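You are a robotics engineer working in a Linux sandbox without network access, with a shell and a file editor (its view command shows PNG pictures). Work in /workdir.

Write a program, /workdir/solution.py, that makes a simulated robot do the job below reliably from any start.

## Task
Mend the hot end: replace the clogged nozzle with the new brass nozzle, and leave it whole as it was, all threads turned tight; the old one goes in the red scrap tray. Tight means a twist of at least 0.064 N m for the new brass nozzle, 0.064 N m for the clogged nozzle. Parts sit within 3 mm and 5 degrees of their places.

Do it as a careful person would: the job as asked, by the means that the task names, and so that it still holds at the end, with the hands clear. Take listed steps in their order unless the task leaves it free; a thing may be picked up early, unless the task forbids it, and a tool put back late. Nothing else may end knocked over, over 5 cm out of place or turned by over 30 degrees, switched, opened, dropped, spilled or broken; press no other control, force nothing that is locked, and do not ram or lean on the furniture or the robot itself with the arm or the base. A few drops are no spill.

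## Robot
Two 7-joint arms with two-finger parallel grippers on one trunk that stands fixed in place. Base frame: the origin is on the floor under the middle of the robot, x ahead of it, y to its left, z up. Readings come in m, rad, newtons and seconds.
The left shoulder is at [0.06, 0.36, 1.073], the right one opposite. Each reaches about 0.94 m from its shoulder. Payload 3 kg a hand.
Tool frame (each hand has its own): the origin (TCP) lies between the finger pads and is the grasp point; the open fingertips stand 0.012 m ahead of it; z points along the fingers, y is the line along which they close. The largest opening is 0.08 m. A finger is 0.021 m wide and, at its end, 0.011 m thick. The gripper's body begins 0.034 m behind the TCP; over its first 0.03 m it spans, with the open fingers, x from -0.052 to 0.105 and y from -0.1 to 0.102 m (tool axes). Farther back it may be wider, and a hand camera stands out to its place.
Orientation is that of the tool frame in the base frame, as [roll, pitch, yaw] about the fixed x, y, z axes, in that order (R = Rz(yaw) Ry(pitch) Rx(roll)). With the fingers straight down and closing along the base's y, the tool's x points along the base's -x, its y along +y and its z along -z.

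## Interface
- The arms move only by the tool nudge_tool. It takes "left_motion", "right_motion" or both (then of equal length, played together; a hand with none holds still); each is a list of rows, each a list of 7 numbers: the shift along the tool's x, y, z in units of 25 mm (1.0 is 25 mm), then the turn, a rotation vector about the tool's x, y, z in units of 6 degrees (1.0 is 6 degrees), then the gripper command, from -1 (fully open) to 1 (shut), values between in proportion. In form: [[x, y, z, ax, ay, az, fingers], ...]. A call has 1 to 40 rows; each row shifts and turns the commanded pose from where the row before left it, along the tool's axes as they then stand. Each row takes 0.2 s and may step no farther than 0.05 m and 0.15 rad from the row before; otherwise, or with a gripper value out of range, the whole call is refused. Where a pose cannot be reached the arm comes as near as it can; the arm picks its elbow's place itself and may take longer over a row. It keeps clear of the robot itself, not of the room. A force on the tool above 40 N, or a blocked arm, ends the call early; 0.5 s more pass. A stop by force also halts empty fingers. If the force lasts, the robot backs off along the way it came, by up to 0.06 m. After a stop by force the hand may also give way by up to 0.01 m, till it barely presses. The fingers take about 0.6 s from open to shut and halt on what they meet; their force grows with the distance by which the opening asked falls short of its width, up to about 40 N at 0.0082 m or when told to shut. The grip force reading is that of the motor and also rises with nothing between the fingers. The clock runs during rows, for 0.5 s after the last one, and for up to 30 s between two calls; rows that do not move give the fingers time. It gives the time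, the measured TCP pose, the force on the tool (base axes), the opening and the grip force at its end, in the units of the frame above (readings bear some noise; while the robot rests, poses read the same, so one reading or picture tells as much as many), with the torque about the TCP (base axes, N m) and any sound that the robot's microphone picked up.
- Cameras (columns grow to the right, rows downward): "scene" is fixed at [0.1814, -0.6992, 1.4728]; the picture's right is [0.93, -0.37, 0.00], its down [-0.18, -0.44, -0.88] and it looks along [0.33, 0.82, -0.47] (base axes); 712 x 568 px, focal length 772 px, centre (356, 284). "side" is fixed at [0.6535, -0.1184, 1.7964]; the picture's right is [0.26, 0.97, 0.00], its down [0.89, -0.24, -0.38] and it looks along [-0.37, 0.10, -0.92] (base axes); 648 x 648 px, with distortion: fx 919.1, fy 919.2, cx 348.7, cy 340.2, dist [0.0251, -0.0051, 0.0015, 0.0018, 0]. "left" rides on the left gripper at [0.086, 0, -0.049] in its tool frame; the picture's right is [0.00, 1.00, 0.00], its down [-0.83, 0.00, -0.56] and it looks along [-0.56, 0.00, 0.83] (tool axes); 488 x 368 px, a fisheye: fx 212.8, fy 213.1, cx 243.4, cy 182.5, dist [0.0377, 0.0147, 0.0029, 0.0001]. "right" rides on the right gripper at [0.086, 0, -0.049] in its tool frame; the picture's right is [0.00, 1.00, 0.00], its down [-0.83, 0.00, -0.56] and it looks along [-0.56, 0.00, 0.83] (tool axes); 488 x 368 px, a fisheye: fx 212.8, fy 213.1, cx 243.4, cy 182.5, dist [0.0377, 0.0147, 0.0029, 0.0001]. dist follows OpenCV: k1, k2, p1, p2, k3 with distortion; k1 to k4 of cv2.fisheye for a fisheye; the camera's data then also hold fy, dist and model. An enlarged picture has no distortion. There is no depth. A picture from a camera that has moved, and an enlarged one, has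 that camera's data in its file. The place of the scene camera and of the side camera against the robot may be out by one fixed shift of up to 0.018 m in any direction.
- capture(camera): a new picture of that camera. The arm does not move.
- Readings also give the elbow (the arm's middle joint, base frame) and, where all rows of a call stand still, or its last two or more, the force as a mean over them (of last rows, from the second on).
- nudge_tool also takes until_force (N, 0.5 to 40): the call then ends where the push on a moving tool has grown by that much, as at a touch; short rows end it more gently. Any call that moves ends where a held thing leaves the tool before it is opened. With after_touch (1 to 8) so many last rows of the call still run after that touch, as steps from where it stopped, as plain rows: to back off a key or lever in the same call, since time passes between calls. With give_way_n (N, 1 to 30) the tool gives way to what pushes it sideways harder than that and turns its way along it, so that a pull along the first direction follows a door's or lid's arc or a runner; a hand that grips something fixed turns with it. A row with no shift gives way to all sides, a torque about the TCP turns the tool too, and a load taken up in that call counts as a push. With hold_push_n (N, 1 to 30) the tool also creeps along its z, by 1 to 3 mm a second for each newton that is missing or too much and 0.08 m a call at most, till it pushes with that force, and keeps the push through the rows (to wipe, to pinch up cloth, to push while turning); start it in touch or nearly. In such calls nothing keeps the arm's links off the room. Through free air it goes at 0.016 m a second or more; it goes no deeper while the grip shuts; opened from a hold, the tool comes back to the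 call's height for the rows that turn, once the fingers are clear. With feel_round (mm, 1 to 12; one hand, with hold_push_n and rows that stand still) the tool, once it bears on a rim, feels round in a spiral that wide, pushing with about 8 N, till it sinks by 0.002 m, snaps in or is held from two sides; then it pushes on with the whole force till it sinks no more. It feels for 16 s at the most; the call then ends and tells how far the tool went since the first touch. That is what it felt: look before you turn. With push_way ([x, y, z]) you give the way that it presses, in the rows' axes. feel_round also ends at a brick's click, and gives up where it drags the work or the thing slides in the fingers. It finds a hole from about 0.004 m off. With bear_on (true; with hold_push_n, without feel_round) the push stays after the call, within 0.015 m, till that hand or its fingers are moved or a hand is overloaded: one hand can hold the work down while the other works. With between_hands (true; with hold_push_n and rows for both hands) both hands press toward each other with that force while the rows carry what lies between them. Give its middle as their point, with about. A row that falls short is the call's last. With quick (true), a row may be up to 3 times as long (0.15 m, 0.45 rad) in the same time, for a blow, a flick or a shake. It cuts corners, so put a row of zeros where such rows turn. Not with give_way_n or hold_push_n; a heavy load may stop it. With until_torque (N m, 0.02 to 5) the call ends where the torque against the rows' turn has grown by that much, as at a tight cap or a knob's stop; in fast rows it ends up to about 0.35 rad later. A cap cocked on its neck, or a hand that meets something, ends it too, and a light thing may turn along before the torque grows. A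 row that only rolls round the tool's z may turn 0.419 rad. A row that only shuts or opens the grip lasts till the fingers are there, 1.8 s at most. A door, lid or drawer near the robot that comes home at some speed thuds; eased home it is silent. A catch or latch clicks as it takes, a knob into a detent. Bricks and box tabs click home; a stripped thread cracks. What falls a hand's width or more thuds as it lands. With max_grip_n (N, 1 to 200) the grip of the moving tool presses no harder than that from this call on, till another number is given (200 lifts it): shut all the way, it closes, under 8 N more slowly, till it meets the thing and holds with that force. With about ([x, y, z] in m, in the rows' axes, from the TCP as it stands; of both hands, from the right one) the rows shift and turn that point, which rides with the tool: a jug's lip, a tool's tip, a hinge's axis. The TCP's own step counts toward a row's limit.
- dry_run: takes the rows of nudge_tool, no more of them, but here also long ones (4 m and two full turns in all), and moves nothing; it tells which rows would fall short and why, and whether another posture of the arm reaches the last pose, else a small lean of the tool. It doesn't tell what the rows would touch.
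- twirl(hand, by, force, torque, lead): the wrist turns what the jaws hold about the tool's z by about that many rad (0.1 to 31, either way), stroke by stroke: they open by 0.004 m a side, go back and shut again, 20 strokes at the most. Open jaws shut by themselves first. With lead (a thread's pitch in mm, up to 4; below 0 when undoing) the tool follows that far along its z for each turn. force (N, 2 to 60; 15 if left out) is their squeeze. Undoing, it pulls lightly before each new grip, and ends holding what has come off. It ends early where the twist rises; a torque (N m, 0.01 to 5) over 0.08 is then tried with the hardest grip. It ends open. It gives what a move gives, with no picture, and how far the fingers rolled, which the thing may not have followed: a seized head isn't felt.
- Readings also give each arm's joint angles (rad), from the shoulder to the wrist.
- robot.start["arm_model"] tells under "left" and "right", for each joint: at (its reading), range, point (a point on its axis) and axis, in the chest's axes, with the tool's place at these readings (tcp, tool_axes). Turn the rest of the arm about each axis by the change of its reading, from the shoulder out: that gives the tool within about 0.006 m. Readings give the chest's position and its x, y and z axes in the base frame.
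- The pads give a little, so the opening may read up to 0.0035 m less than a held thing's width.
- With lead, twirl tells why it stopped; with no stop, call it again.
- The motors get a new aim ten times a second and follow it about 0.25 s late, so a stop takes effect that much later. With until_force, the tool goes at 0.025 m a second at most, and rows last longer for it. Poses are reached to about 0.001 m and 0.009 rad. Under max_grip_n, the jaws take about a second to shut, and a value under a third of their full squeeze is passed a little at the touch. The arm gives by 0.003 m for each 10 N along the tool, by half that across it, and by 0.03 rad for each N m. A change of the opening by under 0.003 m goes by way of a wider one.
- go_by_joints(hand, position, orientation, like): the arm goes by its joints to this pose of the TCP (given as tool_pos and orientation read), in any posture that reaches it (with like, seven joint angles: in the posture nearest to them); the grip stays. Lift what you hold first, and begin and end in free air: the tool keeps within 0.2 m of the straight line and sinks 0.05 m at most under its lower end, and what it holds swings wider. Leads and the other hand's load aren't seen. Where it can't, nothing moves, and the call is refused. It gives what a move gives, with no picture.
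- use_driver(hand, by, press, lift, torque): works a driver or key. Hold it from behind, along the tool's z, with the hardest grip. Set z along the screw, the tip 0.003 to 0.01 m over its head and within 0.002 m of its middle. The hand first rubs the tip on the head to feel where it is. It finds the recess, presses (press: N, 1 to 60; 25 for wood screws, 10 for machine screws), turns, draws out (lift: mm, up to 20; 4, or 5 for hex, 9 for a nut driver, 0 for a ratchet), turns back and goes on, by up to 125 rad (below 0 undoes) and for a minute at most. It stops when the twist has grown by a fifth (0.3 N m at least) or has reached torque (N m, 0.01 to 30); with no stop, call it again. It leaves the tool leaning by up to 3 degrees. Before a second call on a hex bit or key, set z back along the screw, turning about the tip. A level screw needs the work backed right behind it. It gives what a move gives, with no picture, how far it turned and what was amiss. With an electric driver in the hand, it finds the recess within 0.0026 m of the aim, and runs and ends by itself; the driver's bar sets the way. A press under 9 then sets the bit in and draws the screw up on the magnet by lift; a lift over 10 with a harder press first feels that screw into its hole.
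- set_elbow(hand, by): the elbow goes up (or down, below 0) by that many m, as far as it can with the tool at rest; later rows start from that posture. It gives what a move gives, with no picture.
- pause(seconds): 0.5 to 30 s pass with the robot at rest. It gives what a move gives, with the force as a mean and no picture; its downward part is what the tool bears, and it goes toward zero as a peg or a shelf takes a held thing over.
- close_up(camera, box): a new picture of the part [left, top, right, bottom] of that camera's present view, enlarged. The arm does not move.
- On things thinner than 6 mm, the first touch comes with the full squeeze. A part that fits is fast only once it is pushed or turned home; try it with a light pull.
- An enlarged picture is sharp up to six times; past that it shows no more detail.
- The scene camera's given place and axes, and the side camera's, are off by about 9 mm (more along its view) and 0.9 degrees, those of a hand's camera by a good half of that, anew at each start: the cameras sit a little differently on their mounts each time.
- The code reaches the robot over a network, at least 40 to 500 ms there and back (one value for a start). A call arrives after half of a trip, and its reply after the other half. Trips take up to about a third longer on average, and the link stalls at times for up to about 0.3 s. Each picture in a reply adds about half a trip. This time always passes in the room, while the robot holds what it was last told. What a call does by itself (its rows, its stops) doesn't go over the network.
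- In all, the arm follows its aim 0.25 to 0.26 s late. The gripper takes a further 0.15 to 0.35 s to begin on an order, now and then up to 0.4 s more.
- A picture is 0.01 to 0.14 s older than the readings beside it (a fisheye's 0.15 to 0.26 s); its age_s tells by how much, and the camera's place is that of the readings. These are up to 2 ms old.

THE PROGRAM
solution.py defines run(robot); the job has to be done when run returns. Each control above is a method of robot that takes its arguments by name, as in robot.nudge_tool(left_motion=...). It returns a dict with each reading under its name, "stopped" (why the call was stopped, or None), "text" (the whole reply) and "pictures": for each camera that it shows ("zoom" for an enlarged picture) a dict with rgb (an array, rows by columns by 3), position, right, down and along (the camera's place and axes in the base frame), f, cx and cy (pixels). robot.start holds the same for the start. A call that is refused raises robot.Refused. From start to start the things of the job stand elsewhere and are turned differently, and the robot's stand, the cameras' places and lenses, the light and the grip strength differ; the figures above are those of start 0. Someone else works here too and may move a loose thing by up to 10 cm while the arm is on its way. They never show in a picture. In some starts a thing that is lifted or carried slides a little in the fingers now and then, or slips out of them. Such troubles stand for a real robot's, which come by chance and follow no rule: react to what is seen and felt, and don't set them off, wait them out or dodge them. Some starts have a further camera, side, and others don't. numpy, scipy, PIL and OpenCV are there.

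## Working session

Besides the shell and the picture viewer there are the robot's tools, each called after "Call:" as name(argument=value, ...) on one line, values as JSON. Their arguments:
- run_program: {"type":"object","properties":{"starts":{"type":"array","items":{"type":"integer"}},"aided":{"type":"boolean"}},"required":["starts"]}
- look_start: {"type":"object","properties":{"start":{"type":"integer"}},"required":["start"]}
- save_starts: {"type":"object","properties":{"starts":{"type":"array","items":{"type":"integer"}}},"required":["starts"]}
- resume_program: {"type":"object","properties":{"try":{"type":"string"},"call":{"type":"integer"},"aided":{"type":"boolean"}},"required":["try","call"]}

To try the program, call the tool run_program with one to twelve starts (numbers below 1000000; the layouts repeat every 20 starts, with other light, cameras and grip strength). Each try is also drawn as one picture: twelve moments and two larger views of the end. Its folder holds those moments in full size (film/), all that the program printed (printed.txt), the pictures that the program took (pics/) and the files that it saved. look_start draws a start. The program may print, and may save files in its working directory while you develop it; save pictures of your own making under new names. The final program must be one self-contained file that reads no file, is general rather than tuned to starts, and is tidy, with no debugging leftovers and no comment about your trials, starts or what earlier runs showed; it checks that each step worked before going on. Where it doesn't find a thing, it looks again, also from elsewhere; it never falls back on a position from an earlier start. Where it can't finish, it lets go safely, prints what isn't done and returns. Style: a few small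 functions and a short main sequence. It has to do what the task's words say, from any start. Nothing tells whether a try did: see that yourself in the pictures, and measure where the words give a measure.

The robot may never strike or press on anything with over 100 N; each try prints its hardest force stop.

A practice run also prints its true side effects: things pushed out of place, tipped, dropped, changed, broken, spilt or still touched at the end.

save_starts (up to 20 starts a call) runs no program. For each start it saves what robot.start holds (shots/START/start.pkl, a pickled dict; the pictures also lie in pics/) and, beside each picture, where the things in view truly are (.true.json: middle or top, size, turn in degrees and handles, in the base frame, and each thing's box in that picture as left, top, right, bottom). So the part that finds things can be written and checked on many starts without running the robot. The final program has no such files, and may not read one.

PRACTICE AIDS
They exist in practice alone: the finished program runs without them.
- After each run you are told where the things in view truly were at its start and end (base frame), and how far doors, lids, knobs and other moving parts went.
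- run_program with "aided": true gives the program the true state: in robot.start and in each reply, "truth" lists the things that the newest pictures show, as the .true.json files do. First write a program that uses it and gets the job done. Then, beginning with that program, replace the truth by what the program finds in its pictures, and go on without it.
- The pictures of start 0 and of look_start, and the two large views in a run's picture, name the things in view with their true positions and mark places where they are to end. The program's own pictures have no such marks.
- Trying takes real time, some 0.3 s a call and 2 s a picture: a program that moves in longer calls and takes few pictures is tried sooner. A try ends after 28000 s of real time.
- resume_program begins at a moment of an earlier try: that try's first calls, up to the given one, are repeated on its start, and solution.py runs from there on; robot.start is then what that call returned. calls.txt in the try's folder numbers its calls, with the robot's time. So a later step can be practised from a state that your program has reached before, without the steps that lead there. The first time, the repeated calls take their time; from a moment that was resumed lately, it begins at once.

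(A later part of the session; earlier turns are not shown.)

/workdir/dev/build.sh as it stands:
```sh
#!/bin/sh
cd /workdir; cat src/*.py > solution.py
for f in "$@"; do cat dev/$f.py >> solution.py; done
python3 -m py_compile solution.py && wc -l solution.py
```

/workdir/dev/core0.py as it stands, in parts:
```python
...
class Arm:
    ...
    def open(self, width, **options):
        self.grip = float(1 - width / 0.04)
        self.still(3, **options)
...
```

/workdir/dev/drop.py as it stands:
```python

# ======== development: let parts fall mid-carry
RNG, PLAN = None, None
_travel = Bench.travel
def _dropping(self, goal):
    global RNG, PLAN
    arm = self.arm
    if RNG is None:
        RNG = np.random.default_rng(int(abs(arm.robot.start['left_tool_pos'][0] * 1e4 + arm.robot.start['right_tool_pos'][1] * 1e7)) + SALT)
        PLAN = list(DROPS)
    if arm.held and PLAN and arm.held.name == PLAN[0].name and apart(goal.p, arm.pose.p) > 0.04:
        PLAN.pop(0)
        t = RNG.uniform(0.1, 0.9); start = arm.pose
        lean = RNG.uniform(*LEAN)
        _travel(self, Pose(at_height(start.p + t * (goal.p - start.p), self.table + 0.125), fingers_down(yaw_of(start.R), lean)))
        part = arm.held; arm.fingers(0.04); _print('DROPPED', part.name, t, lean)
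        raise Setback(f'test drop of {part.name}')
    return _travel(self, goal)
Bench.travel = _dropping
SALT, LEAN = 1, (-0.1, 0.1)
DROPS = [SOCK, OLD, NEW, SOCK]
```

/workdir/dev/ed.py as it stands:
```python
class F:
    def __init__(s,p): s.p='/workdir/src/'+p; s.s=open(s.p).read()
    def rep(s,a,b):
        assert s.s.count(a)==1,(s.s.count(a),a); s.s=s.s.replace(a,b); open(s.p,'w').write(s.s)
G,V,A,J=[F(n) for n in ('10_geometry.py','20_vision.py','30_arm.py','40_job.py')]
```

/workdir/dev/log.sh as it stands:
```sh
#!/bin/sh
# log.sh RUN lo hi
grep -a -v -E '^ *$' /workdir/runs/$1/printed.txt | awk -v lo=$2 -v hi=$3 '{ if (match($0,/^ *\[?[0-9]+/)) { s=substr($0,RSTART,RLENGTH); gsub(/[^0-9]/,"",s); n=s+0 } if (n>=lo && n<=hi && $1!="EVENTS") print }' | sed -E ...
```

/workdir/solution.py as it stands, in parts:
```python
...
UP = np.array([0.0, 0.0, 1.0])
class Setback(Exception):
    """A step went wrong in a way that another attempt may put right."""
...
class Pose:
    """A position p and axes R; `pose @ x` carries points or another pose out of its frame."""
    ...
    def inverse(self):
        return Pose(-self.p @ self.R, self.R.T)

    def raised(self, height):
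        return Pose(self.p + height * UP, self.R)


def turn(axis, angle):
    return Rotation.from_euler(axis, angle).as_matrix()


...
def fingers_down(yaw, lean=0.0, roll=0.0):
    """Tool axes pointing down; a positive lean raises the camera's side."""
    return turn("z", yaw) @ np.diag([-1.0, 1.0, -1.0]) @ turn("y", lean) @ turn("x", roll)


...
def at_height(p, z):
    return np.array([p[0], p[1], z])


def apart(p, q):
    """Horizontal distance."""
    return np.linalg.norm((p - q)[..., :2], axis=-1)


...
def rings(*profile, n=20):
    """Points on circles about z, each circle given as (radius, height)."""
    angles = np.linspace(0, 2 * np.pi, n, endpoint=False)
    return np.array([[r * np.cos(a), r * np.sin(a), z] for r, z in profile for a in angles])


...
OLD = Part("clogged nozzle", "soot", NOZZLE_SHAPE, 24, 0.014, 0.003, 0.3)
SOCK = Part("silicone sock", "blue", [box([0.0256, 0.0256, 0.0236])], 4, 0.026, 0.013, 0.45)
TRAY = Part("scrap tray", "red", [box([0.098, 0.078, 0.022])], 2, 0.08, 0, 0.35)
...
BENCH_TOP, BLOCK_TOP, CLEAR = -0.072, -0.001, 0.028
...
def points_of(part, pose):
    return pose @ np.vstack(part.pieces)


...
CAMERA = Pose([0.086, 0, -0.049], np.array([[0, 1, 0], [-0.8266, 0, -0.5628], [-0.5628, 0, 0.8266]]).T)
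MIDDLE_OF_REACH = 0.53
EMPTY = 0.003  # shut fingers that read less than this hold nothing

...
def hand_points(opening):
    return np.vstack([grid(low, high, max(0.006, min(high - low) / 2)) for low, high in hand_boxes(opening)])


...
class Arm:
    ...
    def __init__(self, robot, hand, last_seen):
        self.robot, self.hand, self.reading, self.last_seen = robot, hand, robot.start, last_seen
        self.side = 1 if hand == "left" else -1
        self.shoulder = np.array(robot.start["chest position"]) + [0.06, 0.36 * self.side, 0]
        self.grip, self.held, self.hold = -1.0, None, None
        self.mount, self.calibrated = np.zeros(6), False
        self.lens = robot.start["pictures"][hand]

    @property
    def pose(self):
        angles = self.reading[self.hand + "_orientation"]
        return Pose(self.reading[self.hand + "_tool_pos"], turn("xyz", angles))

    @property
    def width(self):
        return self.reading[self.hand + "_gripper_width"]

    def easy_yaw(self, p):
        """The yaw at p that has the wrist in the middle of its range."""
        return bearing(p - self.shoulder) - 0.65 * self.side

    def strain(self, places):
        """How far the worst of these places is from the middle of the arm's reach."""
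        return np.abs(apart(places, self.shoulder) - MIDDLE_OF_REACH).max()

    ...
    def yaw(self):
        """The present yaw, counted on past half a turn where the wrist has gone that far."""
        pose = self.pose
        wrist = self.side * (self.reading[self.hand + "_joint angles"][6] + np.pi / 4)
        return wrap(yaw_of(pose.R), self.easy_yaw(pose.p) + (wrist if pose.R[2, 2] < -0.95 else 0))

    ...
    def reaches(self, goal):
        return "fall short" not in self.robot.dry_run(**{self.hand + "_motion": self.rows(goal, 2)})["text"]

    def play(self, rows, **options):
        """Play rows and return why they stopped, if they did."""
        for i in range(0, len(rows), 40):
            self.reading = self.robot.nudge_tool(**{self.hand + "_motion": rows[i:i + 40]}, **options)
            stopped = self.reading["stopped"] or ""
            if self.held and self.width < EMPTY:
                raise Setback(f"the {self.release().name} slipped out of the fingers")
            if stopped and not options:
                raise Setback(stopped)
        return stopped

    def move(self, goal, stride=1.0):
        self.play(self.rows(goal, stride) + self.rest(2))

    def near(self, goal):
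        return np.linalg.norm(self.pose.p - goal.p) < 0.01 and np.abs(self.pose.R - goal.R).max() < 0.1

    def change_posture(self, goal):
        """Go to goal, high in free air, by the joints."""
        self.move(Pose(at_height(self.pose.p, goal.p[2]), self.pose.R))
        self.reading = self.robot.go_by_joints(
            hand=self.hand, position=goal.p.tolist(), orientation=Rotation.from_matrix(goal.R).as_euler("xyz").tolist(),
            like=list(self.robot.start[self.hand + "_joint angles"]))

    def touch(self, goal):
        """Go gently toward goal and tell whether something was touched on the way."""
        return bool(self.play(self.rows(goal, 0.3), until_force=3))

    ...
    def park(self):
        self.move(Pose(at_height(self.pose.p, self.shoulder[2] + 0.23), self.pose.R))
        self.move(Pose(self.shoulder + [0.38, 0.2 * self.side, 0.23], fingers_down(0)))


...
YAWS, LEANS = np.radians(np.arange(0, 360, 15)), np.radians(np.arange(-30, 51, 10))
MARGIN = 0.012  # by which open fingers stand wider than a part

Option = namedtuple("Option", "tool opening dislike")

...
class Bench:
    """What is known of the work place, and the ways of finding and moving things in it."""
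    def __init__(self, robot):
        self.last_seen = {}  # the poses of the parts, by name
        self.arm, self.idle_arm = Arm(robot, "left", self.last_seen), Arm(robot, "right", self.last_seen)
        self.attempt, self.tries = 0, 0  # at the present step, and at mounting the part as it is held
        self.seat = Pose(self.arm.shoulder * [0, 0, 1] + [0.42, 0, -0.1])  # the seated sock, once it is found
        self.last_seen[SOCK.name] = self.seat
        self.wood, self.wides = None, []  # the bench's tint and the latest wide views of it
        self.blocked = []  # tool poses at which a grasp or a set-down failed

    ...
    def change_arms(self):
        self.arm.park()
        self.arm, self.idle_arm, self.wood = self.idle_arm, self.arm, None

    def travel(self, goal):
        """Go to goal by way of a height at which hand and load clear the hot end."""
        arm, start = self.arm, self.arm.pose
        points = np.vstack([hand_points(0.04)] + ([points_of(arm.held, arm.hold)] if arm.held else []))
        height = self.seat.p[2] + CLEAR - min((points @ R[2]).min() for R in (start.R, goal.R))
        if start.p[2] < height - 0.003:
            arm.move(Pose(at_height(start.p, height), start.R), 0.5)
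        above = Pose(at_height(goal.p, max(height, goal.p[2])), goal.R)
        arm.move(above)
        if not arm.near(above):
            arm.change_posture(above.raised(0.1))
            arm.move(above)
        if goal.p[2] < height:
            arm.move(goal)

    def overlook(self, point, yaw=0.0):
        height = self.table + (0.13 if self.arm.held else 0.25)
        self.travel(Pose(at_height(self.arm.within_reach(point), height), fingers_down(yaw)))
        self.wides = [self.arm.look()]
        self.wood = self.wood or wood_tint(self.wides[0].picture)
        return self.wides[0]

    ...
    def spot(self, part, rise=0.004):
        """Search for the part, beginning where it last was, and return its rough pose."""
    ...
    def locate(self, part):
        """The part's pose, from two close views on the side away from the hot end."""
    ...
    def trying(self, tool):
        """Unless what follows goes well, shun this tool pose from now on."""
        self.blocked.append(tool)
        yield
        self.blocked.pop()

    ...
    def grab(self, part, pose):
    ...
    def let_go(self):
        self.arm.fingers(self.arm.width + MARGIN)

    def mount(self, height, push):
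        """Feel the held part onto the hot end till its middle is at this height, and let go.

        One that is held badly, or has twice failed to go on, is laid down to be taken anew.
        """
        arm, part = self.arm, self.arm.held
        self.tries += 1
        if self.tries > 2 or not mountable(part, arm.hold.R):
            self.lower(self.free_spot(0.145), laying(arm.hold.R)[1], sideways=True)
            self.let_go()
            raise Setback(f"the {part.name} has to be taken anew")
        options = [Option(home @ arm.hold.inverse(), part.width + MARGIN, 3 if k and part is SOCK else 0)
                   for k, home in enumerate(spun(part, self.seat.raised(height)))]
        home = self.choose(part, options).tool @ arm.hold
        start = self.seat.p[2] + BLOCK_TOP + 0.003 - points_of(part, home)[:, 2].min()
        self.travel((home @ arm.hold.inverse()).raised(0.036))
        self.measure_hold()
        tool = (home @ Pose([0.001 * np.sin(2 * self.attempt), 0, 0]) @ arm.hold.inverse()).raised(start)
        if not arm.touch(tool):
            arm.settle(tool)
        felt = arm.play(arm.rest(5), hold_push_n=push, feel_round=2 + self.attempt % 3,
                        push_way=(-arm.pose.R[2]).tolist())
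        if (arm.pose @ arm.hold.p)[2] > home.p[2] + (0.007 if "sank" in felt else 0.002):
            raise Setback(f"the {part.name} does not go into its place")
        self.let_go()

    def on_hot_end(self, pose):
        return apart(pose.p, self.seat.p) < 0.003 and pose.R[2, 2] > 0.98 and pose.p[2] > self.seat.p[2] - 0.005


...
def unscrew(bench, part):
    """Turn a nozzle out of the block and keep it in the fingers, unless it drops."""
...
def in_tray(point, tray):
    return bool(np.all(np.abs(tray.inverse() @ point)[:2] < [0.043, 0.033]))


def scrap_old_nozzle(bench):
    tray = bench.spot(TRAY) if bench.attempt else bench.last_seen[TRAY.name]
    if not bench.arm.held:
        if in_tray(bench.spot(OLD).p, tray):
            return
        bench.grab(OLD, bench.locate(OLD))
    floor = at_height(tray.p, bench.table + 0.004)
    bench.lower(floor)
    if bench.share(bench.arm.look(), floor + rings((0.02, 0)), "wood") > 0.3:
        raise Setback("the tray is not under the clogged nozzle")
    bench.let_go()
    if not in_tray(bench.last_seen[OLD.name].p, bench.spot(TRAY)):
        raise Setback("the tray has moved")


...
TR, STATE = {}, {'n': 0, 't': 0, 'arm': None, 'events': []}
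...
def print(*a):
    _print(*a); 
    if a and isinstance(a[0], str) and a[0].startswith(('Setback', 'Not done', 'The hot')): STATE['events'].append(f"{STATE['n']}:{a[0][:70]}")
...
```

```bash
cd /workdir; python3 - <<'E'
import pickle,numpy as np
s=pickle.load(open('/workdir/shots/0/start.pkl','rb'))
for h in ('left','right'):
    m=s['arm_model'][h]; R=np.array(m['tool_axes']).T; q=m['at'][6]
    Rz=np.array([[np.cos(q),-np.sin(q),0],[np.sin(q),np.cos(q),0],[0,0,1]])
    print(h,q,'wrist',np.round(Rz@((np.array(m['point'][5])-m['tcp'])@R),4),'axis',np.round(Rz@(np.array(m['axis'][5])@R),3))
E
cd dev; python3 - <<'E'
from ed import *
A.rep('''MIDDLE_OF_REACH = 0.53
''','''# the wrist's housing, as two balls in the tool frame with the last joint at zero
WRIST, WRIST_RADIUS = np.array([[0.088, 0, -0.207], [0.088, 0.08, -0.207]]), 0.055
MIDDLE_OF_REACH = 0.53
''')
A.rep('''    def easy_yaw(self, p):''','''    @property
    def last_joint(self):
        return self.reading[self.hand + "_joint angles"][6]

    def wrist_height(self, goal):
        """How low the wrist's housing would come with the tool at goal, in the present posture."""
        return (goal @ (WRIST @ turn("z", self.last_joint)))[:, 2].min() - WRIST_RADIUS

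    def easy_yaw(self, p):''')
A.rep('''        pose = self.pose
        wrist = self.side * (self.reading[self.hand + "_joint angles"][6] + np.pi / 4)
''','''        pose, wrist = self.pose, self.side * (self.last_joint + np.pi / 4)
''')
A.rep('''            if self.held and self.width < EMPTY:
''','''            if "left the tool" in stopped:
                self.reading = self.robot.pause(seconds=1)  # empty fingers shut meanwhile
            if self.held and self.width < EMPTY:
''')
s=J.s; i=s.index('    def travel'); j=s.index('    def overlook')
J.rep(s[i:j],'''    def can_descend(self, above, goal):
        """Whether the arm is at above, in a posture that lets it work at goal with its wrist off the bench."""
        arm, lowest = self.arm, goal.raised(-APPROACH)
        if not arm.near(above):
            return False
        return goal.R[2, 2] < -0.95 or arm.wrist_height(lowest) > self.table + 0.025 and arm.reaches(lowest)

    def travel(self, goal):
        """Go to goal by way of a height at which hand and load clear the hot end, and the wrist the bench."""
        arm, start = self.arm, self.arm.pose
        load = [points_of(arm.held, arm.hold)] if arm.held else []
        points = np.vstack([hand_points(0.04), rings((0.11, WRIST[0, 2])), *load])
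        height = self.seat.p[2] + CLEAR - min((points @ R[2]).min() for R in (start.R, goal.R))
        if start.p[2] < height - 0.003:
            arm.move(Pose(at_height(start.p, height), start.R), 0.5)
        above = Pose(at_height(goal.p, max(height, goal.p[2])), goal.R)
        arm.move(above)
        if not self.can_descend(above, goal):
            with self.trying(goal):
                arm.change_posture(above.raised(0.1))
                arm.move(above)
                if not self.can_descend(above, goal):
                    raise Setback("the arm finds no posture in which to come down there")
        if goal.p[2] < height:
            arm.move(goal)

''')
J.rep('''MARGIN = 0.012  # by which open fingers stand wider than a part
''','''MARGIN = 0.012  # by which open fingers stand wider than a part
APPROACH = 0.036  # the hand travels to at most this far above where it is to work, and feels its way from there
''')
J.rep("self.travel((home @ arm.hold.inverse()).raised(0.036))","self.travel((home @ arm.hold.inverse()).raised(APPROACH))")
J.rep("# tool poses at which a grasp or a set-down failed","# tool poses at which an approach, a grasp or a set-down failed")
J.rep('''        if in_tray(bench.spot(OLD).p, tray):
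            return
        bench.grab(OLD, bench.locate(OLD))
''','''        if in_tray(bench.spot(OLD).p, tray):
            return
        pose = bench.locate(OLD)
        if bench.on_hot_end(pose):
            unscrew(bench, OLD)
            raise Setback("the clogged nozzle was still in the block")
        bench.grab(OLD, pose)
''')
E
cat > postures.py <<'E'

# ======== development: postures for mounting with a leaning hand; the hand stays high
def _run(robot):
    bench = Bench(robot); bench.idle_arm.park()
    bench.seat = Pose(next(t['centre'] for t in robot.start['truth'] if t['name'] == SOCK.name))
    rng = np.random.default_rng(1); out = []
    for _ in range(2):
        arm = bench.arm
        for yaw in (0, 90, 180, -90):
            for lean in (90, 72):
                tool = Pose(bench.seat.p + 0.007 * UP, fingers_down(np.radians(yaw), np.radians(lean)))
                try:
                    p = at_height(bench.seat.p + [0.08, rng.uniform(-0.1, 0.1), 0], 1.02)
                    bench.travel(Pose(p, fingers_down(arm.easy_yaw(p) + rng.uniform(-2.2, 2.2))))
                    if not arm.reaches(tool): out.append(f'{arm.hand[0]} {yaw} {lean} unreachable'); continue
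                    above = Pose(at_height(tool.p, 1.11 if lean == 90 else 1.05), tool.R)
                    arm.move(Pose(at_height(arm.pose.p, above.p[2]), arm.pose.R)); arm.move(above)
                    say = lambda: f'q7 {np.degrees(arm.last_joint):.0f} near {int(arm.near(above))} wrist {arm.wrist_height(tool) - bench.table:.3f} ok {int(bench.can_descend(above, tool.raised(APPROACH)))}'
                    s = say()
                    if s[-1] == '0':
                        try: arm.change_posture(above.raised(0.1)); arm.move(above); s += ' -> ' + say()
                        except robot.Refused as e: s += ' -> refused'
                    out.append(f'{arm.hand[0]} {yaw} {lean} {s}')
                except (Setback, robot.Refused) as e: out.append(f'{arm.hand[0]} {yaw} {lean} {e}')
        bench.change_arms()
    open('postures.txt', 'w').write('\n'.join(out) + '\n')
E
cd ..; dev/build.sh; awk 'length>120' solution.py; dev/build.sh wrap postures
```

```text
left 0.40422 wrist [ 0.0608  0.0636 -0.207 ] axis [-0.723  0.691  0.   ]
right 0.1014 wrist [ 0.088  0.    -0.207] axis [-0.  1.  0.]
1022 solution.py
1107 solution.py
```

Call:
run_program(starts=[127,92,56], aided=true)

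```text
start 127: the program ran to its end; ended at 249 s after 102 calls; force stops 0; side effects: none; picture: runs/046_start127/film.png
truly, at the start (base frame, m): new brass nozzle middle [0.252, 0.036, 0.913], turned -136.0 degrees; silicone sock middle [0.335, 0.06, 0.972], turned -90.0 degrees; clogged nozzle middle [0.335, 0.06, 0.976], turned -90.0 degrees; scrap top [0.335, -0.09, 0.904], turned -90.0 degrees; sanding block middle [0.535, 0.265, 0.914], turned -18.0 degrees; sponge middle [0.56, 0.375, 0.916]; printed box cover middle [0.54, 0.14, 0.907], turned -99.0 degrees; printed test pin middle [0.67, 0.235, 0.925], turned -90.0 degrees; nozzle holder middle [0.325, 0.195, 0.907], turned -90.0 degrees; filament end middle [0.5, 0.435, 0.901], turned -90.0 degrees; printed fit gauge middle [0.7, 0.3, 0.914], turned -70.0 degrees; peeled brim middle [0.635, 0.126, 0.9], turned 40.0 degrees; bed glue tin middle [0.72, 0.41, 0.91], turned -114.0 degrees; spare build plate middle [0.59, 0.54, 0.902], turned -83.0 degrees; red scrap tray middle [0.335, -0.09, 0.911], turned -90.0 degrees; sample tray middle [0.76, -0.04, 0.914], turned -90.0 degrees
truly, at the end (base frame, m): new brass nozzle middle [0.252, 0.036, 0.913], turned -136.0 degrees; silicone sock middle [0.335, 0.06, 0.972], turned -90.0 degrees; clogged nozzle middle [0.335, 0.06, 0.976], turned -90.0 degrees; scrap top [0.335, -0.09, 0.904], turned -90.0 degrees; red scrap tray middle [0.335, -0.09, 0.911], turned -90.0 degrees; spare build plate middle [0.59, 0.54, 0.902], turned -83.0 degrees; sponge middle [0.56, 0.375, 0.916]; nozzle holder middle [0.325, 0.195, 0.907], turned -90.0 degrees
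joint 7 at its end (1 is at the shoulder); short by 0.014 m and 0.122 rad)
102  248.9 nudge [ 0.351  -0.021   1.2999] yaw -124 lean 63 w 0.08  right hand out of reach, approached as far as the arm can: row 1 (row 1: joint 7 at its end (1 is at the shoulder); short by 0.013 m and 0.105 rad)
                                                                                                                                                                                                                                                                                                                                                                                                                                                                                                                                                                                                                                                                                                                                                                                                                                                                                                                                                                                                                                                                                                                                                                                                                                                                                                                                                                                                                                                                                                                                                                                                                                                                                                                                                                                                                                                                                                                                                                                                                                                                                                                                                                                             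                                                                                           
EVENTS

start 92: the program ran to its end; ended at 240 s after 106 calls; force stops 0; side effects: none; picture: runs/046_start92/film.png
truly, at the start (base frame, m): new brass nozzle middle [0.219, 0.017, 0.913], turned -179.0 degrees; silicone sock middle [0.285, -0.04, 0.972], turned -90.0 degrees; clogged nozzle middle [0.285, -0.04, 0.976], turned -90.0 degrees; scrap top [0.368, -0.026, 0.904], turned 74.0 degrees; printed test pin middle [0.62, 0.135, 0.925], turned -90.0 degrees; printed fit gauge middle [0.65, 0.2, 0.914], turned -70.0 degrees; sanding block middle [0.485, 0.165, 0.914], turned -18.0 degrees; sponge middle [0.51, 0.275, 0.916]; peeled brim middle [0.585, 0.026, 0.9], turned 40.0 degrees; printed box cover middle [0.49, 0.04, 0.907], turned -99.0 degrees; bed glue tin middle [0.67, 0.31, 0.91], turned -114.0 degrees; soaking tub middle [0.76, 0.08, 0.938], turned -90.0 degrees; glue tin lid middle [0.74, 0.25, 0.904], turned -90.0 degrees; filament end middle [0.45, 0.335, 0.901], turned -90.0 degrees; felt dauber middle [0.685, 0.4, 0.935], turned -90.0 degrees; sample tray middle [0.71, -0.14, 0.914], turned -90.0 degrees
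truly, at the end (base frame, m): new brass nozzle middle [0.219, 0.017, 0.913], turned -179.0 degrees; silicone sock middle [0.285, -0.04, 0.972], turned -90.0 degrees; clogged nozzle middle [0.285, -0.04, 0.976], turned -90.0 degrees; scrap top [0.368, -0.026, 0.904], turned 74.0 degrees; spare build plate middle [0.54, 0.44, 0.902], turned -83.0 degrees
2  
104 dry right hand would fall short: (row 22: the arm would meet the robot's body; short by 0.002 m and 0.122 rad; another posture of the arm reache
105  235.5 nudge [ 0.3627 -0.0386  1.3019] yaw -13 lean 0 w 0.0802  
106  239.6 nudge [ 0.4391 -0.5596  1.3044] yaw -0 lean -0 w 0.0802  
                                                                                                                                                                                                                                                                                                                                                                                                                                                                                                                                                                                                                                                                                                                                                                                                                                                                                                                                                                                                                                                                                                                                                                                                                                                                                                                                                                                                                                                                                                                                                                                                                                                                                                                                                                                                                     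                                                                                                                                                                                                                                                                                                                                                                                                                                                                   
EVENTS

start 56: the program ran to its end; ended at 257 s after 104 calls; force stops 0; side effects: none; picture: runs/046_start56/film.png
truly, at the start (base frame, m): new brass nozzle middle [0.534, 0.048, 0.913], turned -37.0 degrees; silicone sock middle [0.485, -0.04, 0.972], turned -90.0 degrees; clogged nozzle middle [0.485, -0.04, 0.976], turned -90.0 degrees; scrap top [0.554, -0.1, 0.904], turned -108.0 degrees; sanding block middle [0.685, 0.165, 0.914], turned -18.0 degrees; sponge middle [0.71, 0.275, 0.916]; nozzle holder middle [0.475, 0.095, 0.907], turned -90.0 degrees; red scrap tray middle [0.554, -0.1, 0.911], turned -108.0 degrees; printed box cover middle [0.69, 0.04, 0.907], turned -99.0 degrees; printed test pin middle [0.82, 0.135, 0.925], turned -90.0 degrees; printed fit gauge middle [0.85, 0.2, 0.914], turned -70.0 degrees; peeled brim middle [0.785, 0.026, 0.9], turned 40.0 degrees; spare build plate middle [0.74, 0.44, 0.902], turned -83.0 degrees; bed glue tin middle [0.87, 0.31, 0.91], turned -114.0 degrees; felt dauber middle [0.885, 0.4, 0.935], turned -90.0 degrees
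truly, at the end (base frame, m): new brass nozzle middle [0.534, 0.048, 0.913], turned -37.0 degrees; silicone sock middle [0.485, -0.04, 0.972], turned -90.0 degrees; clogged nozzle middle [0.485, -0.04, 0.976], turned -90.0 degrees; scrap top [0.554, -0.1, 0.904], turned -108.0 degrees
-0 w 0.0802  
100  243.1 nudge [ 0.5659 -0.0379  1.0496] yaw -27 lean -0 w 0.0802  
101  248.1 nudge [ 0.485  -0.039   1.0491] yaw -90 lean 72 w 0.0802  
103  251.1 nudge [ 0.4848 -0.0385  1.3038] yaw -90 lean 72 w 0.0802  
104  256.6 nudge [ 0.4417 -0.5597  1.3012] yaw 0 lean 0 w 0.0802  
                                                                                                                                                                                                                                                                                                                                                                                                                                                                                                                                                                                                                                                                                                                                                                                                                                                                                                                                                                                                                                                                                                                                                                                                                                                                                                                                                                                                                                                                                                                                                                                                                                                                                                                                                                                                                                                                                          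                                                                                                                                                                                                                                                                                                                                                                                              
EVENTS
```

```bash
cd /workdir; paste runs/046_start127/postures.txt runs/046_start92/postures.txt runs/046_start56/postures.txt | tr '\t' '|' | cut -c1-260; ls runs/046_start56/film; python3 - <<'E'
import pickle
s=pickle.load(open('/workdir/shots/0/start.pkl','rb')); print(s['arm_model']['left']['range'], s['arm_model']['left']['axis'])
E
```

```text
l 0 90 q7 37 near 1 wrist 0.094 ok 1|l 0 90 q7 43 near 1 wrist 0.088 ok 1|l 0 90 q7 70 near 1 wrist 0.054 ok 1
l 0 72 q7 30 near 1 wrist 0.160 ok 1|l 0 72 q7 38 near 1 wrist 0.154 ok 1|l 0 72 q7 49 near 1 wrist 0.143 ok 1
l 90 90 q7 46 near 1 wrist 0.086 ok 1|l 90 90 unreachable|l 90 90 q7 41 near 1 wrist 0.091 ok 1
l 90 72 q7 48 near 1 wrist 0.144 ok 1|l 90 72 q7 -112 near 1 wrist -0.014 ok 0 -> q7 33 near 1 wrist 0.158 ok 1|l 90 72 q7 46 near 1 wrist 0.146 ok 1
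l 180 90 q7 -40 near 1 wrist 0.039 ok 1|l 180 90 q7 -47 near 1 wrist 0.026 ok 1|l 180 90 q7 -65 near 1 wrist -0.010 ok 0 -> q7 -32 near 1 wrist 0.057 ok 1
l 180 72 q7 -48 near 1 wrist 0.087 ok 1|l 180 72 q7 -46 near 1 wrist 0.092 ok 1|l 180 72 q7 -67 near 1 wrist 0.051 ok 1
l -90 90 q7 -13 near 1 wrist 0.092 ok 1|l -90 90 q7 19 near 1 wrist 0.107 ok 1|l -90 90 unreachable
l -90 72 q7 -10 near 1 wrist 0.157 ok 1|l -90 72 q7 16 near 1 wrist 0.168 ok 1|l -90 72 q7 -68 near 1 wrist 0.048 ok 1
r 0 90 q7 47 near 1 wrist 0.084 ok 1|r 0 90 q7 36 near 1 wrist 0.095 ok 1|r 0 90 q7 50 near 1 wrist 0.081 ok 1
r 0 72 q7 40 near 1 wrist 0.152 ok 1|r 0 72 q7 31 near 1 wrist 0.160 ok 1|r 0 72 q7 35 near 1 wrist 0.156 ok 1
r 90 90 q7 -20 near 1 wrist 0.079 ok 1|r 90 90 q7 -15 near 1 wrist 0.089 ok 1|r 90 90 q7 -45 near 1 wrist 0.029 ok 1
r 90 72 q7 -5 near 1 wrist 0.164 ok 1|r 90 72 q7 -14 near 1 wrist 0.151 ok 1|r 90 72 q7 -36 near 1 wrist 0.110 ok 1
r 180 90 q7 -46 near 1 wrist 0.028 ok 1|r 180 90 q7 -46 near 1 wrist 0.027 ok 1|r 180 90 q7 -35 near 1 wrist 0.050 ok 1
r 180 72 q7 -47 near 1 wrist 0.090 ok 1|r 180 72 q7 -48 near 1 wrist 0.088 ok 1|r 180 72 q7 -42 near 1 wrist 0.099 ok 1
r -90 90 unreachable|r -90 90 q7 -169 near 0 wrist -0.077 ok 0 -> q7 25 near 1 wrist 0.104 ok 1|r -90 90 q7 43 near 1 wrist 0.089 ok 1
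r -90 72 q7 -114 near 1 wrist -0.015 ok 0 -> q7 30 near 1 wrist 0.161 ok 1|r -90 72 unreachable|r -90 72 q7 46 near 1 wrist 0.146 ok 1
00_0s.png
01_15s.png
02_33s.png
03_55s.png
04_76s.png
05_98s.png
06_116s.png
07_145s.png
08_168s.png
09_189s.png
10_231s.png
11_257s.png
[[-2.86234, 2.86234], [-1.72788, 1.72788], [-2.86234, 2.86234], [0.10472, 3.03687], [-2.86234, 2.86234], [-0.57596, 3.12414], [-3.64774, 2.07694]] [[0.0, 0.0, -1.0], [0.2619, 0.9651, 0.0], [0.3449, -0.0936, -0.9339], [0.3942, 0.9175, 0.0536], [-0.919, 0.3932, 0.028], [0.3934, 0.9194, -0.0001], [0.0, 0.0001, 1.0]]
```

View /workdir/runs/046_start56/film.png

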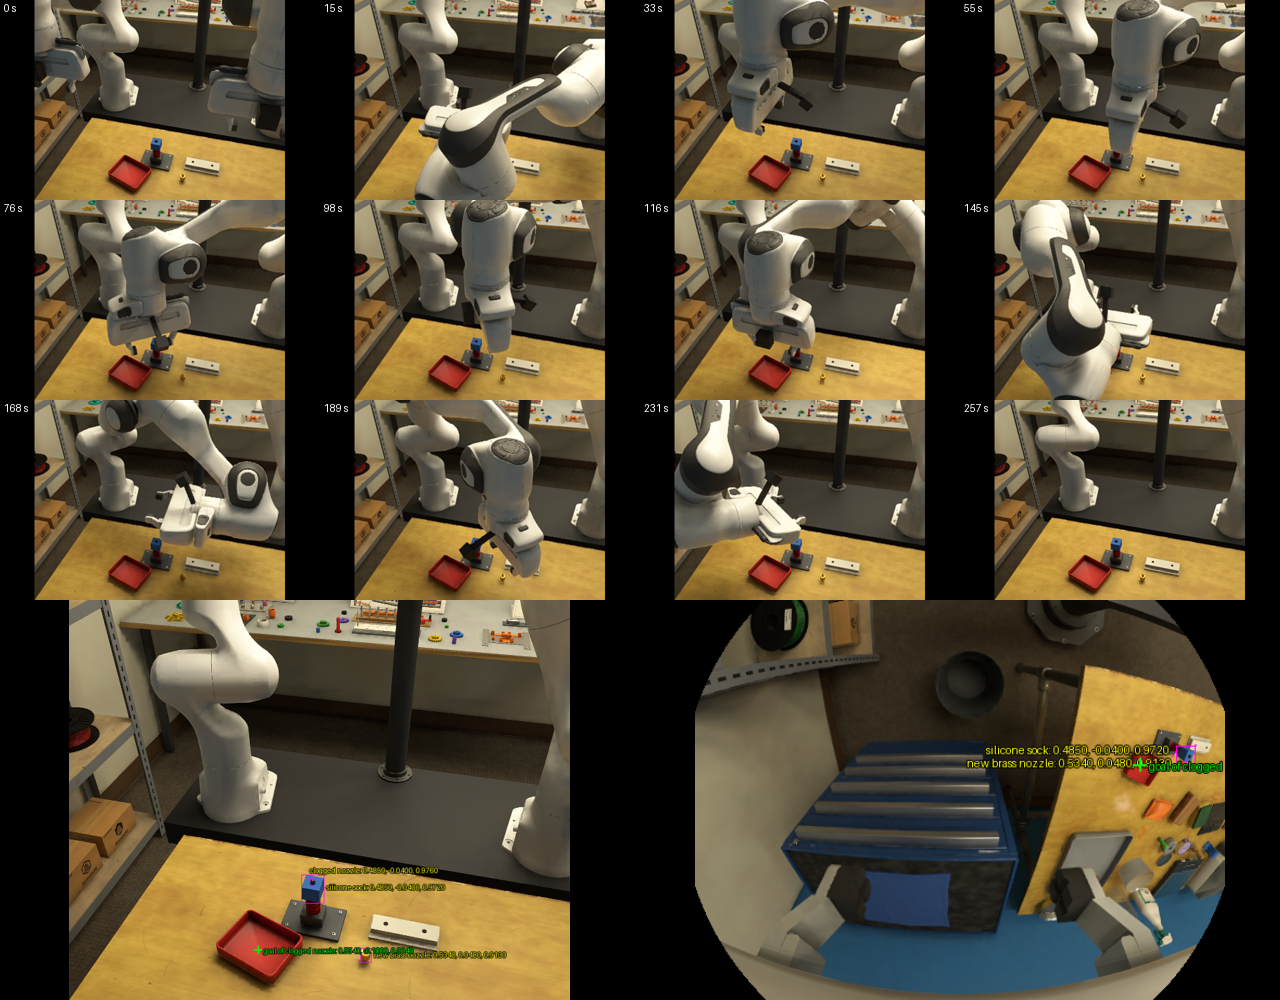

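```bash
cd /workdir/dev; python3 - <<'E'
from ed import *
A.rep('''        return (goal @ (WRIST @ turn("z", self.last_joint)))[:, 2].min() - WRIST_RADIUS
''','''        balls = WRIST @ turn("z", self.last_joint) * [1, -self.side, 1]
        return (goal @ balls)[:, 2].min() - WRIST_RADIUS
''')
A.rep("# the wrist's housing, as two balls in the tool frame with the last joint at zero","# the right wrist's housing, as two balls in the tool frame with the last joint at zero; the left one mirrors it")
E
cat > prop.py <<'E'

# ======== development: the sock is left propped on the base plate, then the arms change; nozzle steps are skipped
def take_sock_off(bench):
    arm = bench.arm
    rng = np.random.default_rng(int(abs(arm.robot.start['left_tool_pos'][0] * 1e4 + arm.robot.start['right_tool_pos'][1] * 1e7)))
    bench.overlook(bench.seat.p)
    if not arm.held:
        pose = bench.locate(SOCK) if bench.attempt else bench.seat
        if apart(pose.p, bench.seat.p) > 0.025: return
        bench.grab(SOCK, pose)
    tray = bench.last_seen[TRAY.name].p - bench.seat.p
    side = -np.sign(tray[1])
    place = bench.seat.p + [rng.choice([0.0, 0.028, -0.028]), side * 0.051, BENCH_TOP + 0.004]
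    R = fingers_down(side * np.pi / 2 * -1 + rng.uniform(-0.3, 0.3))
    tool = Pose(place + [0, 0, 0.0125] - R @ arm.hold.p, R)
    bench.travel(tool.raised(0.026)); arm.touch(tool.raised(-0.008)); bench.let_go()
def unscrew_old_nozzle(bench):
    bench.change_arms(); STATE['events'].append(f"propped tilt {TR[SOCK.name]['tilt']}")
def scrap_old_nozzle(bench): pass
def screw_in_new_nozzle(bench): pass
E
cd ..; dev/build.sh; awk 'length>120' solution.py; dev/build.sh wrap prop
```

```text
1023 solution.py
1102 solution.py
```

Call:
run_program(starts=[127,92,56,33], aided=true)

```text
start 127: the program ran to its end; ended at 188 s after 111 calls; force stops 0; side effects: none; picture: runs/047_start127/film.png
truly, at the start (base frame, m): new brass nozzle middle [0.252, 0.036, 0.913], turned -136.0 degrees; silicone sock middle [0.335, 0.06, 0.972], turned -90.0 degrees; clogged nozzle middle [0.335, 0.06, 0.976], turned -90.0 degrees; scrap top [0.335, -0.09, 0.904], turned -90.0 degrees; sanding block middle [0.535, 0.265, 0.914], turned -18.0 degrees; sponge middle [0.56, 0.375, 0.916]; printed box cover middle [0.54, 0.14, 0.907], turned -99.0 degrees; printed test pin middle [0.67, 0.235, 0.925], turned -90.0 degrees; nozzle holder middle [0.325, 0.195, 0.907], turned -90.0 degrees; filament end middle [0.5, 0.435, 0.901], turned -90.0 degrees; printed fit gauge middle [0.7, 0.3, 0.914], turned -70.0 degrees; peeled brim middle [0.635, 0.126, 0.9], turned 40.0 degrees; bed glue tin middle [0.72, 0.41, 0.91], turned -114.0 degrees; spare build plate middle [0.59, 0.54, 0.902], turned -83.0 degrees; red scrap tray middle [0.335, -0.09, 0.911], turned -90.0 degrees; sample tray middle [0.76, -0.04, 0.914], turned -90.0 degrees
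truly, at the end (base frame, m): new brass nozzle middle [0.252, 0.036, 0.913], turned -136.0 degrees; silicone sock middle [0.335, 0.06, 0.972], turned -90.0 degrees; clogged nozzle middle [0.335, 0.06, 0.976], turned -90.0 degrees; scrap top [0.335, -0.09, 0.904], turned -90.0 degrees; spare build plate middle [0.59, 0.54, 0.902], turned -83.0 degrees; sponge middle [0.56, 0.375, 0.916]
[0.3359 0.0596 0.972 ] tilt 0 head 0 yaw -0.1 err [ 0.9 -0.4 -0. ] (true tilt 0 yaw -90.0)
110  183.6 nudge [0.3354 0.06   1.3014] yaw 94 lean -0 w 0.0379  
111  188.2 nudge [ 0.4402 -0.5597  1.3039] yaw 0 lean 0 w 0.0379  
The hot end is mended.
                                                                                                                                                                                                                                                                                                                                                                                                                                                                                                                                                                                                                                                                                                                                                                                                                                                                                                                                                                                                                                                                                                                                                                                                                                                                                                                                                                                                                                                                                                                                                                                                                                                                                                                                                                                                                               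                                                                                                                                                                                                                                                                                                                                                                                                                                                         
EVENTS propped tilt 19 ; 111:The hot end is mended.

start 92: the program ran to its end; ended at 198 s after 118 calls; force stops 0; side effects: none; picture: runs/047_start92/film.png
truly, at the start (base frame, m): new brass nozzle middle [0.219, 0.017, 0.913], turned -179.0 degrees; silicone sock middle [0.285, -0.04, 0.972], turned -90.0 degrees; clogged nozzle middle [0.285, -0.04, 0.976], turned -90.0 degrees; scrap top [0.368, -0.026, 0.904], turned 74.0 degrees; printed test pin middle [0.62, 0.135, 0.925], turned -90.0 degrees; printed fit gauge middle [0.65, 0.2, 0.914], turned -70.0 degrees; sanding block middle [0.485, 0.165, 0.914], turned -18.0 degrees; sponge middle [0.51, 0.275, 0.916]; peeled brim middle [0.585, 0.026, 0.9], turned 40.0 degrees; printed box cover middle [0.49, 0.04, 0.907], turned -99.0 degrees; bed glue tin middle [0.67, 0.31, 0.91], turned -114.0 degrees; soaking tub middle [0.76, 0.08, 0.938], turned -90.0 degrees; glue tin lid middle [0.74, 0.25, 0.904], turned -90.0 degrees; filament end middle [0.45, 0.335, 0.901], turned -90.0 degrees; felt dauber middle [0.685, 0.4, 0.935], turned -90.0 degrees; sample tray middle [0.71, -0.14, 0.914], turned -90.0 degrees
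truly, at the end (base frame, m): new brass nozzle middle [0.219, 0.017, 0.913], turned -179.0 degrees; silicone sock middle [0.285, -0.04, 0.972], turned -90.0 degrees; clogged nozzle middle [0.285, -0.04, 0.976], turned -90.0 degrees; scrap top [0.368, -0.026, 0.904], turned 74.0 degrees; spare build plate middle [0.54, 0.44, 0.902], turned -83.0 degrees
 [ 0.2853 -0.0399  0.9725] tilt 0 head 0 yaw 0.1 err [0.3 0.1 0.5] (true tilt 0 yaw -90.0)
117  193.8 nudge [ 0.2847 -0.0404  1.3014] yaw -98 lean 0 w 0.0379  
118  198.4 nudge [0.4372 0.5619 1.3039] yaw 0 lean 0 w 0.0379  
The hot end is mended.
                                                                                                                                                                                                                                                                                                                                                                                                                                                                                                                                                                                                                                                                                                                                                                                                                                                                                                                                                                                                                                                                                                                                                                                                                                                                                                                                                                                                                                                                                                                                                                                                                                                                                                                                                                                                                                                                 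                                                                                                                                                                                                                                                                                                                                                                                                                       
EVENTS propped tilt 90 ; 118:The hot end is mended.

start 56: the program ran to its end; ended at 217 s after 116 calls; force stops 0; side effects: none; picture: runs/047_start56/film.png
truly, at the start (base frame, m): new brass nozzle middle [0.534, 0.048, 0.913], turned -37.0 degrees; silicone sock middle [0.485, -0.04, 0.972], turned -90.0 degrees; clogged nozzle middle [0.485, -0.04, 0.976], turned -90.0 degrees; scrap top [0.554, -0.1, 0.904], turned -108.0 degrees; sanding block middle [0.685, 0.165, 0.914], turned -18.0 degrees; sponge middle [0.71, 0.275, 0.916]; nozzle holder middle [0.475, 0.095, 0.907], turned -90.0 degrees; red scrap tray middle [0.554, -0.1, 0.911], turned -108.0 degrees; printed box cover middle [0.69, 0.04, 0.907], turned -99.0 degrees; printed test pin middle [0.82, 0.135, 0.925], turned -90.0 degrees; printed fit gauge middle [0.85, 0.2, 0.914], turned -70.0 degrees; peeled brim middle [0.785, 0.026, 0.9], turned 40.0 degrees; spare build plate middle [0.74, 0.44, 0.902], turned -83.0 degrees; bed glue tin middle [0.87, 0.31, 0.91], turned -114.0 degrees; felt dauber middle [0.885, 0.4, 0.935], turned -90.0 degrees
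truly, at the end (base frame, m): new brass nozzle middle [0.534, 0.048, 0.913], turned -37.0 degrees; silicone sock middle [0.485, -0.04, 0.972], turned 0.0 degrees; clogged nozzle middle [0.485, -0.04, 0.976], turned -90.0 degrees; scrap top [0.554, -0.1, 0.904], turned -108.0 degrees
rr [0.8 0.5 0.4] (true tilt 0 yaw 0.0)
114  212.3 nudge [ 0.4837 -0.0394  1.3017] yaw -81 lean 0 w 0.0378  
115  217.1 nudge [0.4384 0.559  1.3035] yaw 0 lean 0 w 0.0378  
The hot end is mended.
                                                                                                                                                                                                                                                                                                                                                                                                                                                                                                                                                                                                                                                                                                                                                                                                                                                                                                                                                                                                                                                                                                                                                                                                                                                                                                                                                                                                                                                                                                                                                                                                                                                                                                                                                                                                                                                                                                                                                                                            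                                                                                                                                                                                                                                                                                            
EVENTS propped tilt 90 ; 100:Setback: it found no way there; nothing moved ; 115:The hot end is mended.

start 33: the program ran to its end; ended at 188 s after 104 calls; force stops 0; side effects: none; picture: runs/047_start33/film.png
truly, at the start (base frame, m): new brass nozzle middle [0.425, -0.107, 0.913], turned -151.0 degrees; silicone sock middle [0.335, -0.09, 0.972], turned -90.0 degrees; clogged nozzle middle [0.335, -0.09, 0.976], turned -90.0 degrees; scrap top [0.412, 0.012, 0.904], turned 100.0 degrees; printed test pin middle [0.67, 0.085, 0.925], turned -90.0 degrees; printed fit gauge middle [0.7, 0.15, 0.914], turned -70.0 degrees; sponge middle [0.56, 0.225, 0.916]; sanding block middle [0.535, 0.115, 0.914], turned -18.0 degrees; bed glue tin middle [0.72, 0.26, 0.91], turned -114.0 degrees; glue tin lid middle [0.79, 0.2, 0.904], turned -90.0 degrees; peeled brim middle [0.635, -0.024, 0.9], turned 40.0 degrees; soaking tub middle [0.81, 0.03, 0.938], turned -90.0 degrees; printed box cover middle [0.54, -0.01, 0.907], turned -99.0 degrees; felt dauber middle [0.735, 0.35, 0.935], turned -90.0 degrees; filament end middle [0.5, 0.285, 0.901], turned -90.0 degrees; spare build plate middle [0.59, 0.39, 0.902], turned -83.0 degrees
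truly, at the end (base frame, m): new brass nozzle middle [0.425, -0.107, 0.913], turned -151.0 degrees; silicone sock middle [0.335, -0.09, 0.972], turned -91.0 degrees; clogged nozzle middle [0.335, -0.09, 0.976], turned -90.0 degrees; scrap top [0.412, 0.012, 0.904], turned 100.0 degrees
.3352 -0.0899  0.9724] tilt 0 head 0 yaw -1.2 err [0.2 0.1 0.4] (true tilt 0 yaw -91.0)
103  184.0 nudge [ 0.3361 -0.0884  1.3029] yaw 82 lean -0 w 0.0373  
104  187.9 nudge [ 0.4396 -0.5593  1.3052] yaw 0 lean 0 w 0.0373  
The hot end is mended.
                                                                                                                                                                                                                                                                                                                                                                                                                                                                                                                                                                                                                                                                                                                                                                                                                                                                                                                                                                                                                                                                                                                                                                                                                                                                                                                                                                                                                                                                                                                                                                                                                                                                                                                                                                                                                                                                                                                                    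                                                                                                                                                                                                                                                                                                                                                    
EVENTS propped tilt 17 ; 104:The hot end is mended.
```

```bash
cd /workdir; dev/log.sh 047_start56 92 108 240; grep -a -c -E "leant|hardest press|was blocked" runs/04[67]*/printed.txt; sed -i 's/^SALT, LEAN = .*/SALT, LEAN = 5, (-0.25, 0.25)/' dev/drop.py; dev/build.sh wrap drop
```

```text
 92 165.7 [0.4847 0.0383 0.9208] yaw -89 lean -10 w 0.0313 
 93 167.0 [0.4834 0.0389 0.9194] yaw -89 lean -10 w 0.0313 
 94 168.4 [0.4842 0.0393 0.9205] yaw -89 lean -10 w 0.0313 
 [95] fit silicone sock q 0.62 [0.4846 0.0335 0.9129] tilt 94 head 91 yaw -89.4 err [ 1.6 0.5 -0.1] (true tilt 90 yaw -179.0)
 96 170.5 [0.4839 0.0392 0.9205] yaw -89 lean -10 w 0.0256 g30 
 98 173.9 [0.4838 0.0392 1.0911] yaw -89 lean -10 w 0.0256 hold [-5.3 0. 7.7] true [-5.9 0. 8.2] tilt 90 
 99 178.7 [ 0.4893 -0.0171 1.0889] yaw -25 lean 58 w 0.0256 hold [-5.3 0. 7.7] true [-5.7 -0.4 7.7] tilt 22 left hand out of reach, approached as far as the arm can: row 19 (row 19: the arm is stretched; short by 0.004 m and 0.087 rad)
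100 179.6 [ 0.489 -0.017 1.0913] yaw -25 lean 58 w 0.0256 hold [-5.3 0. 7.7] true [-6. 0.5 8. ] tilt 23 left hand out of reach, approached as far as the arm can: row 1 (row 1: the arm is stretched; short by 0.032 m and 0.0 rad)
Setback: it found no way there; nothing moved
101 dry left hand would fall short: (row 1: the arm is stretched; short by 0.015 m and 0.157 rad; another posture of the arm reaches the last pose)
103 185.5 [ 0.483 -0.0328 1.0903] yaw 90 lean 85 w 0.0255 hold [-5.3 0. 7.7] true [-8.6 -0. 8. ] tilt 0 
105 187.5 [ 0.4866 -0.0332 1.0133] yaw 90 lean 85 w 0.0255 hold [-5.3 0. 7.7] true [-7.6 0.6 7.5] tilt 1 
 [106] fit silicone sock q 0.60 [ 0.4866 -0.0391 1.0073] tilt 0 head 3 yaw 90.2 err [0.6 0.9 2.3] (true tilt 1 yaw 0.0)
107 189.8 [ 0.4826 -0.0318 0.9922] yaw 90 lean 85 w 0.0255 {'until_force': 3} hold [-5.5 0. 6.5] true [-8.5 -0.4 8. ] tilt 0 stopped in row 3 (left hand): the force on the tool changed by as much as was asked
108 195.1 [ 0.485 -0.0328 0.9813] yaw 90 lean 85 w 0.0255 {'hold_push_n': 8, 'feel_round': 3} hold [-5.5 0. 6.5] true [-8.6 0. 8.1] tilt 0 the left tool went since the first touch: [0.0023, -0.0009, -0.0108] | heard: snap | stopped in row 5
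runs/046_start127/printed.txt:0
runs/046_start56/printed.txt:0
runs/046_start92/printed.txt:0
runs/047_start127/printed.txt:0
runs/047_start33/printed.txt:0
runs/047_start56/printed.txt:0
runs/047_start92/printed.txt:0
1103 solution.py
```

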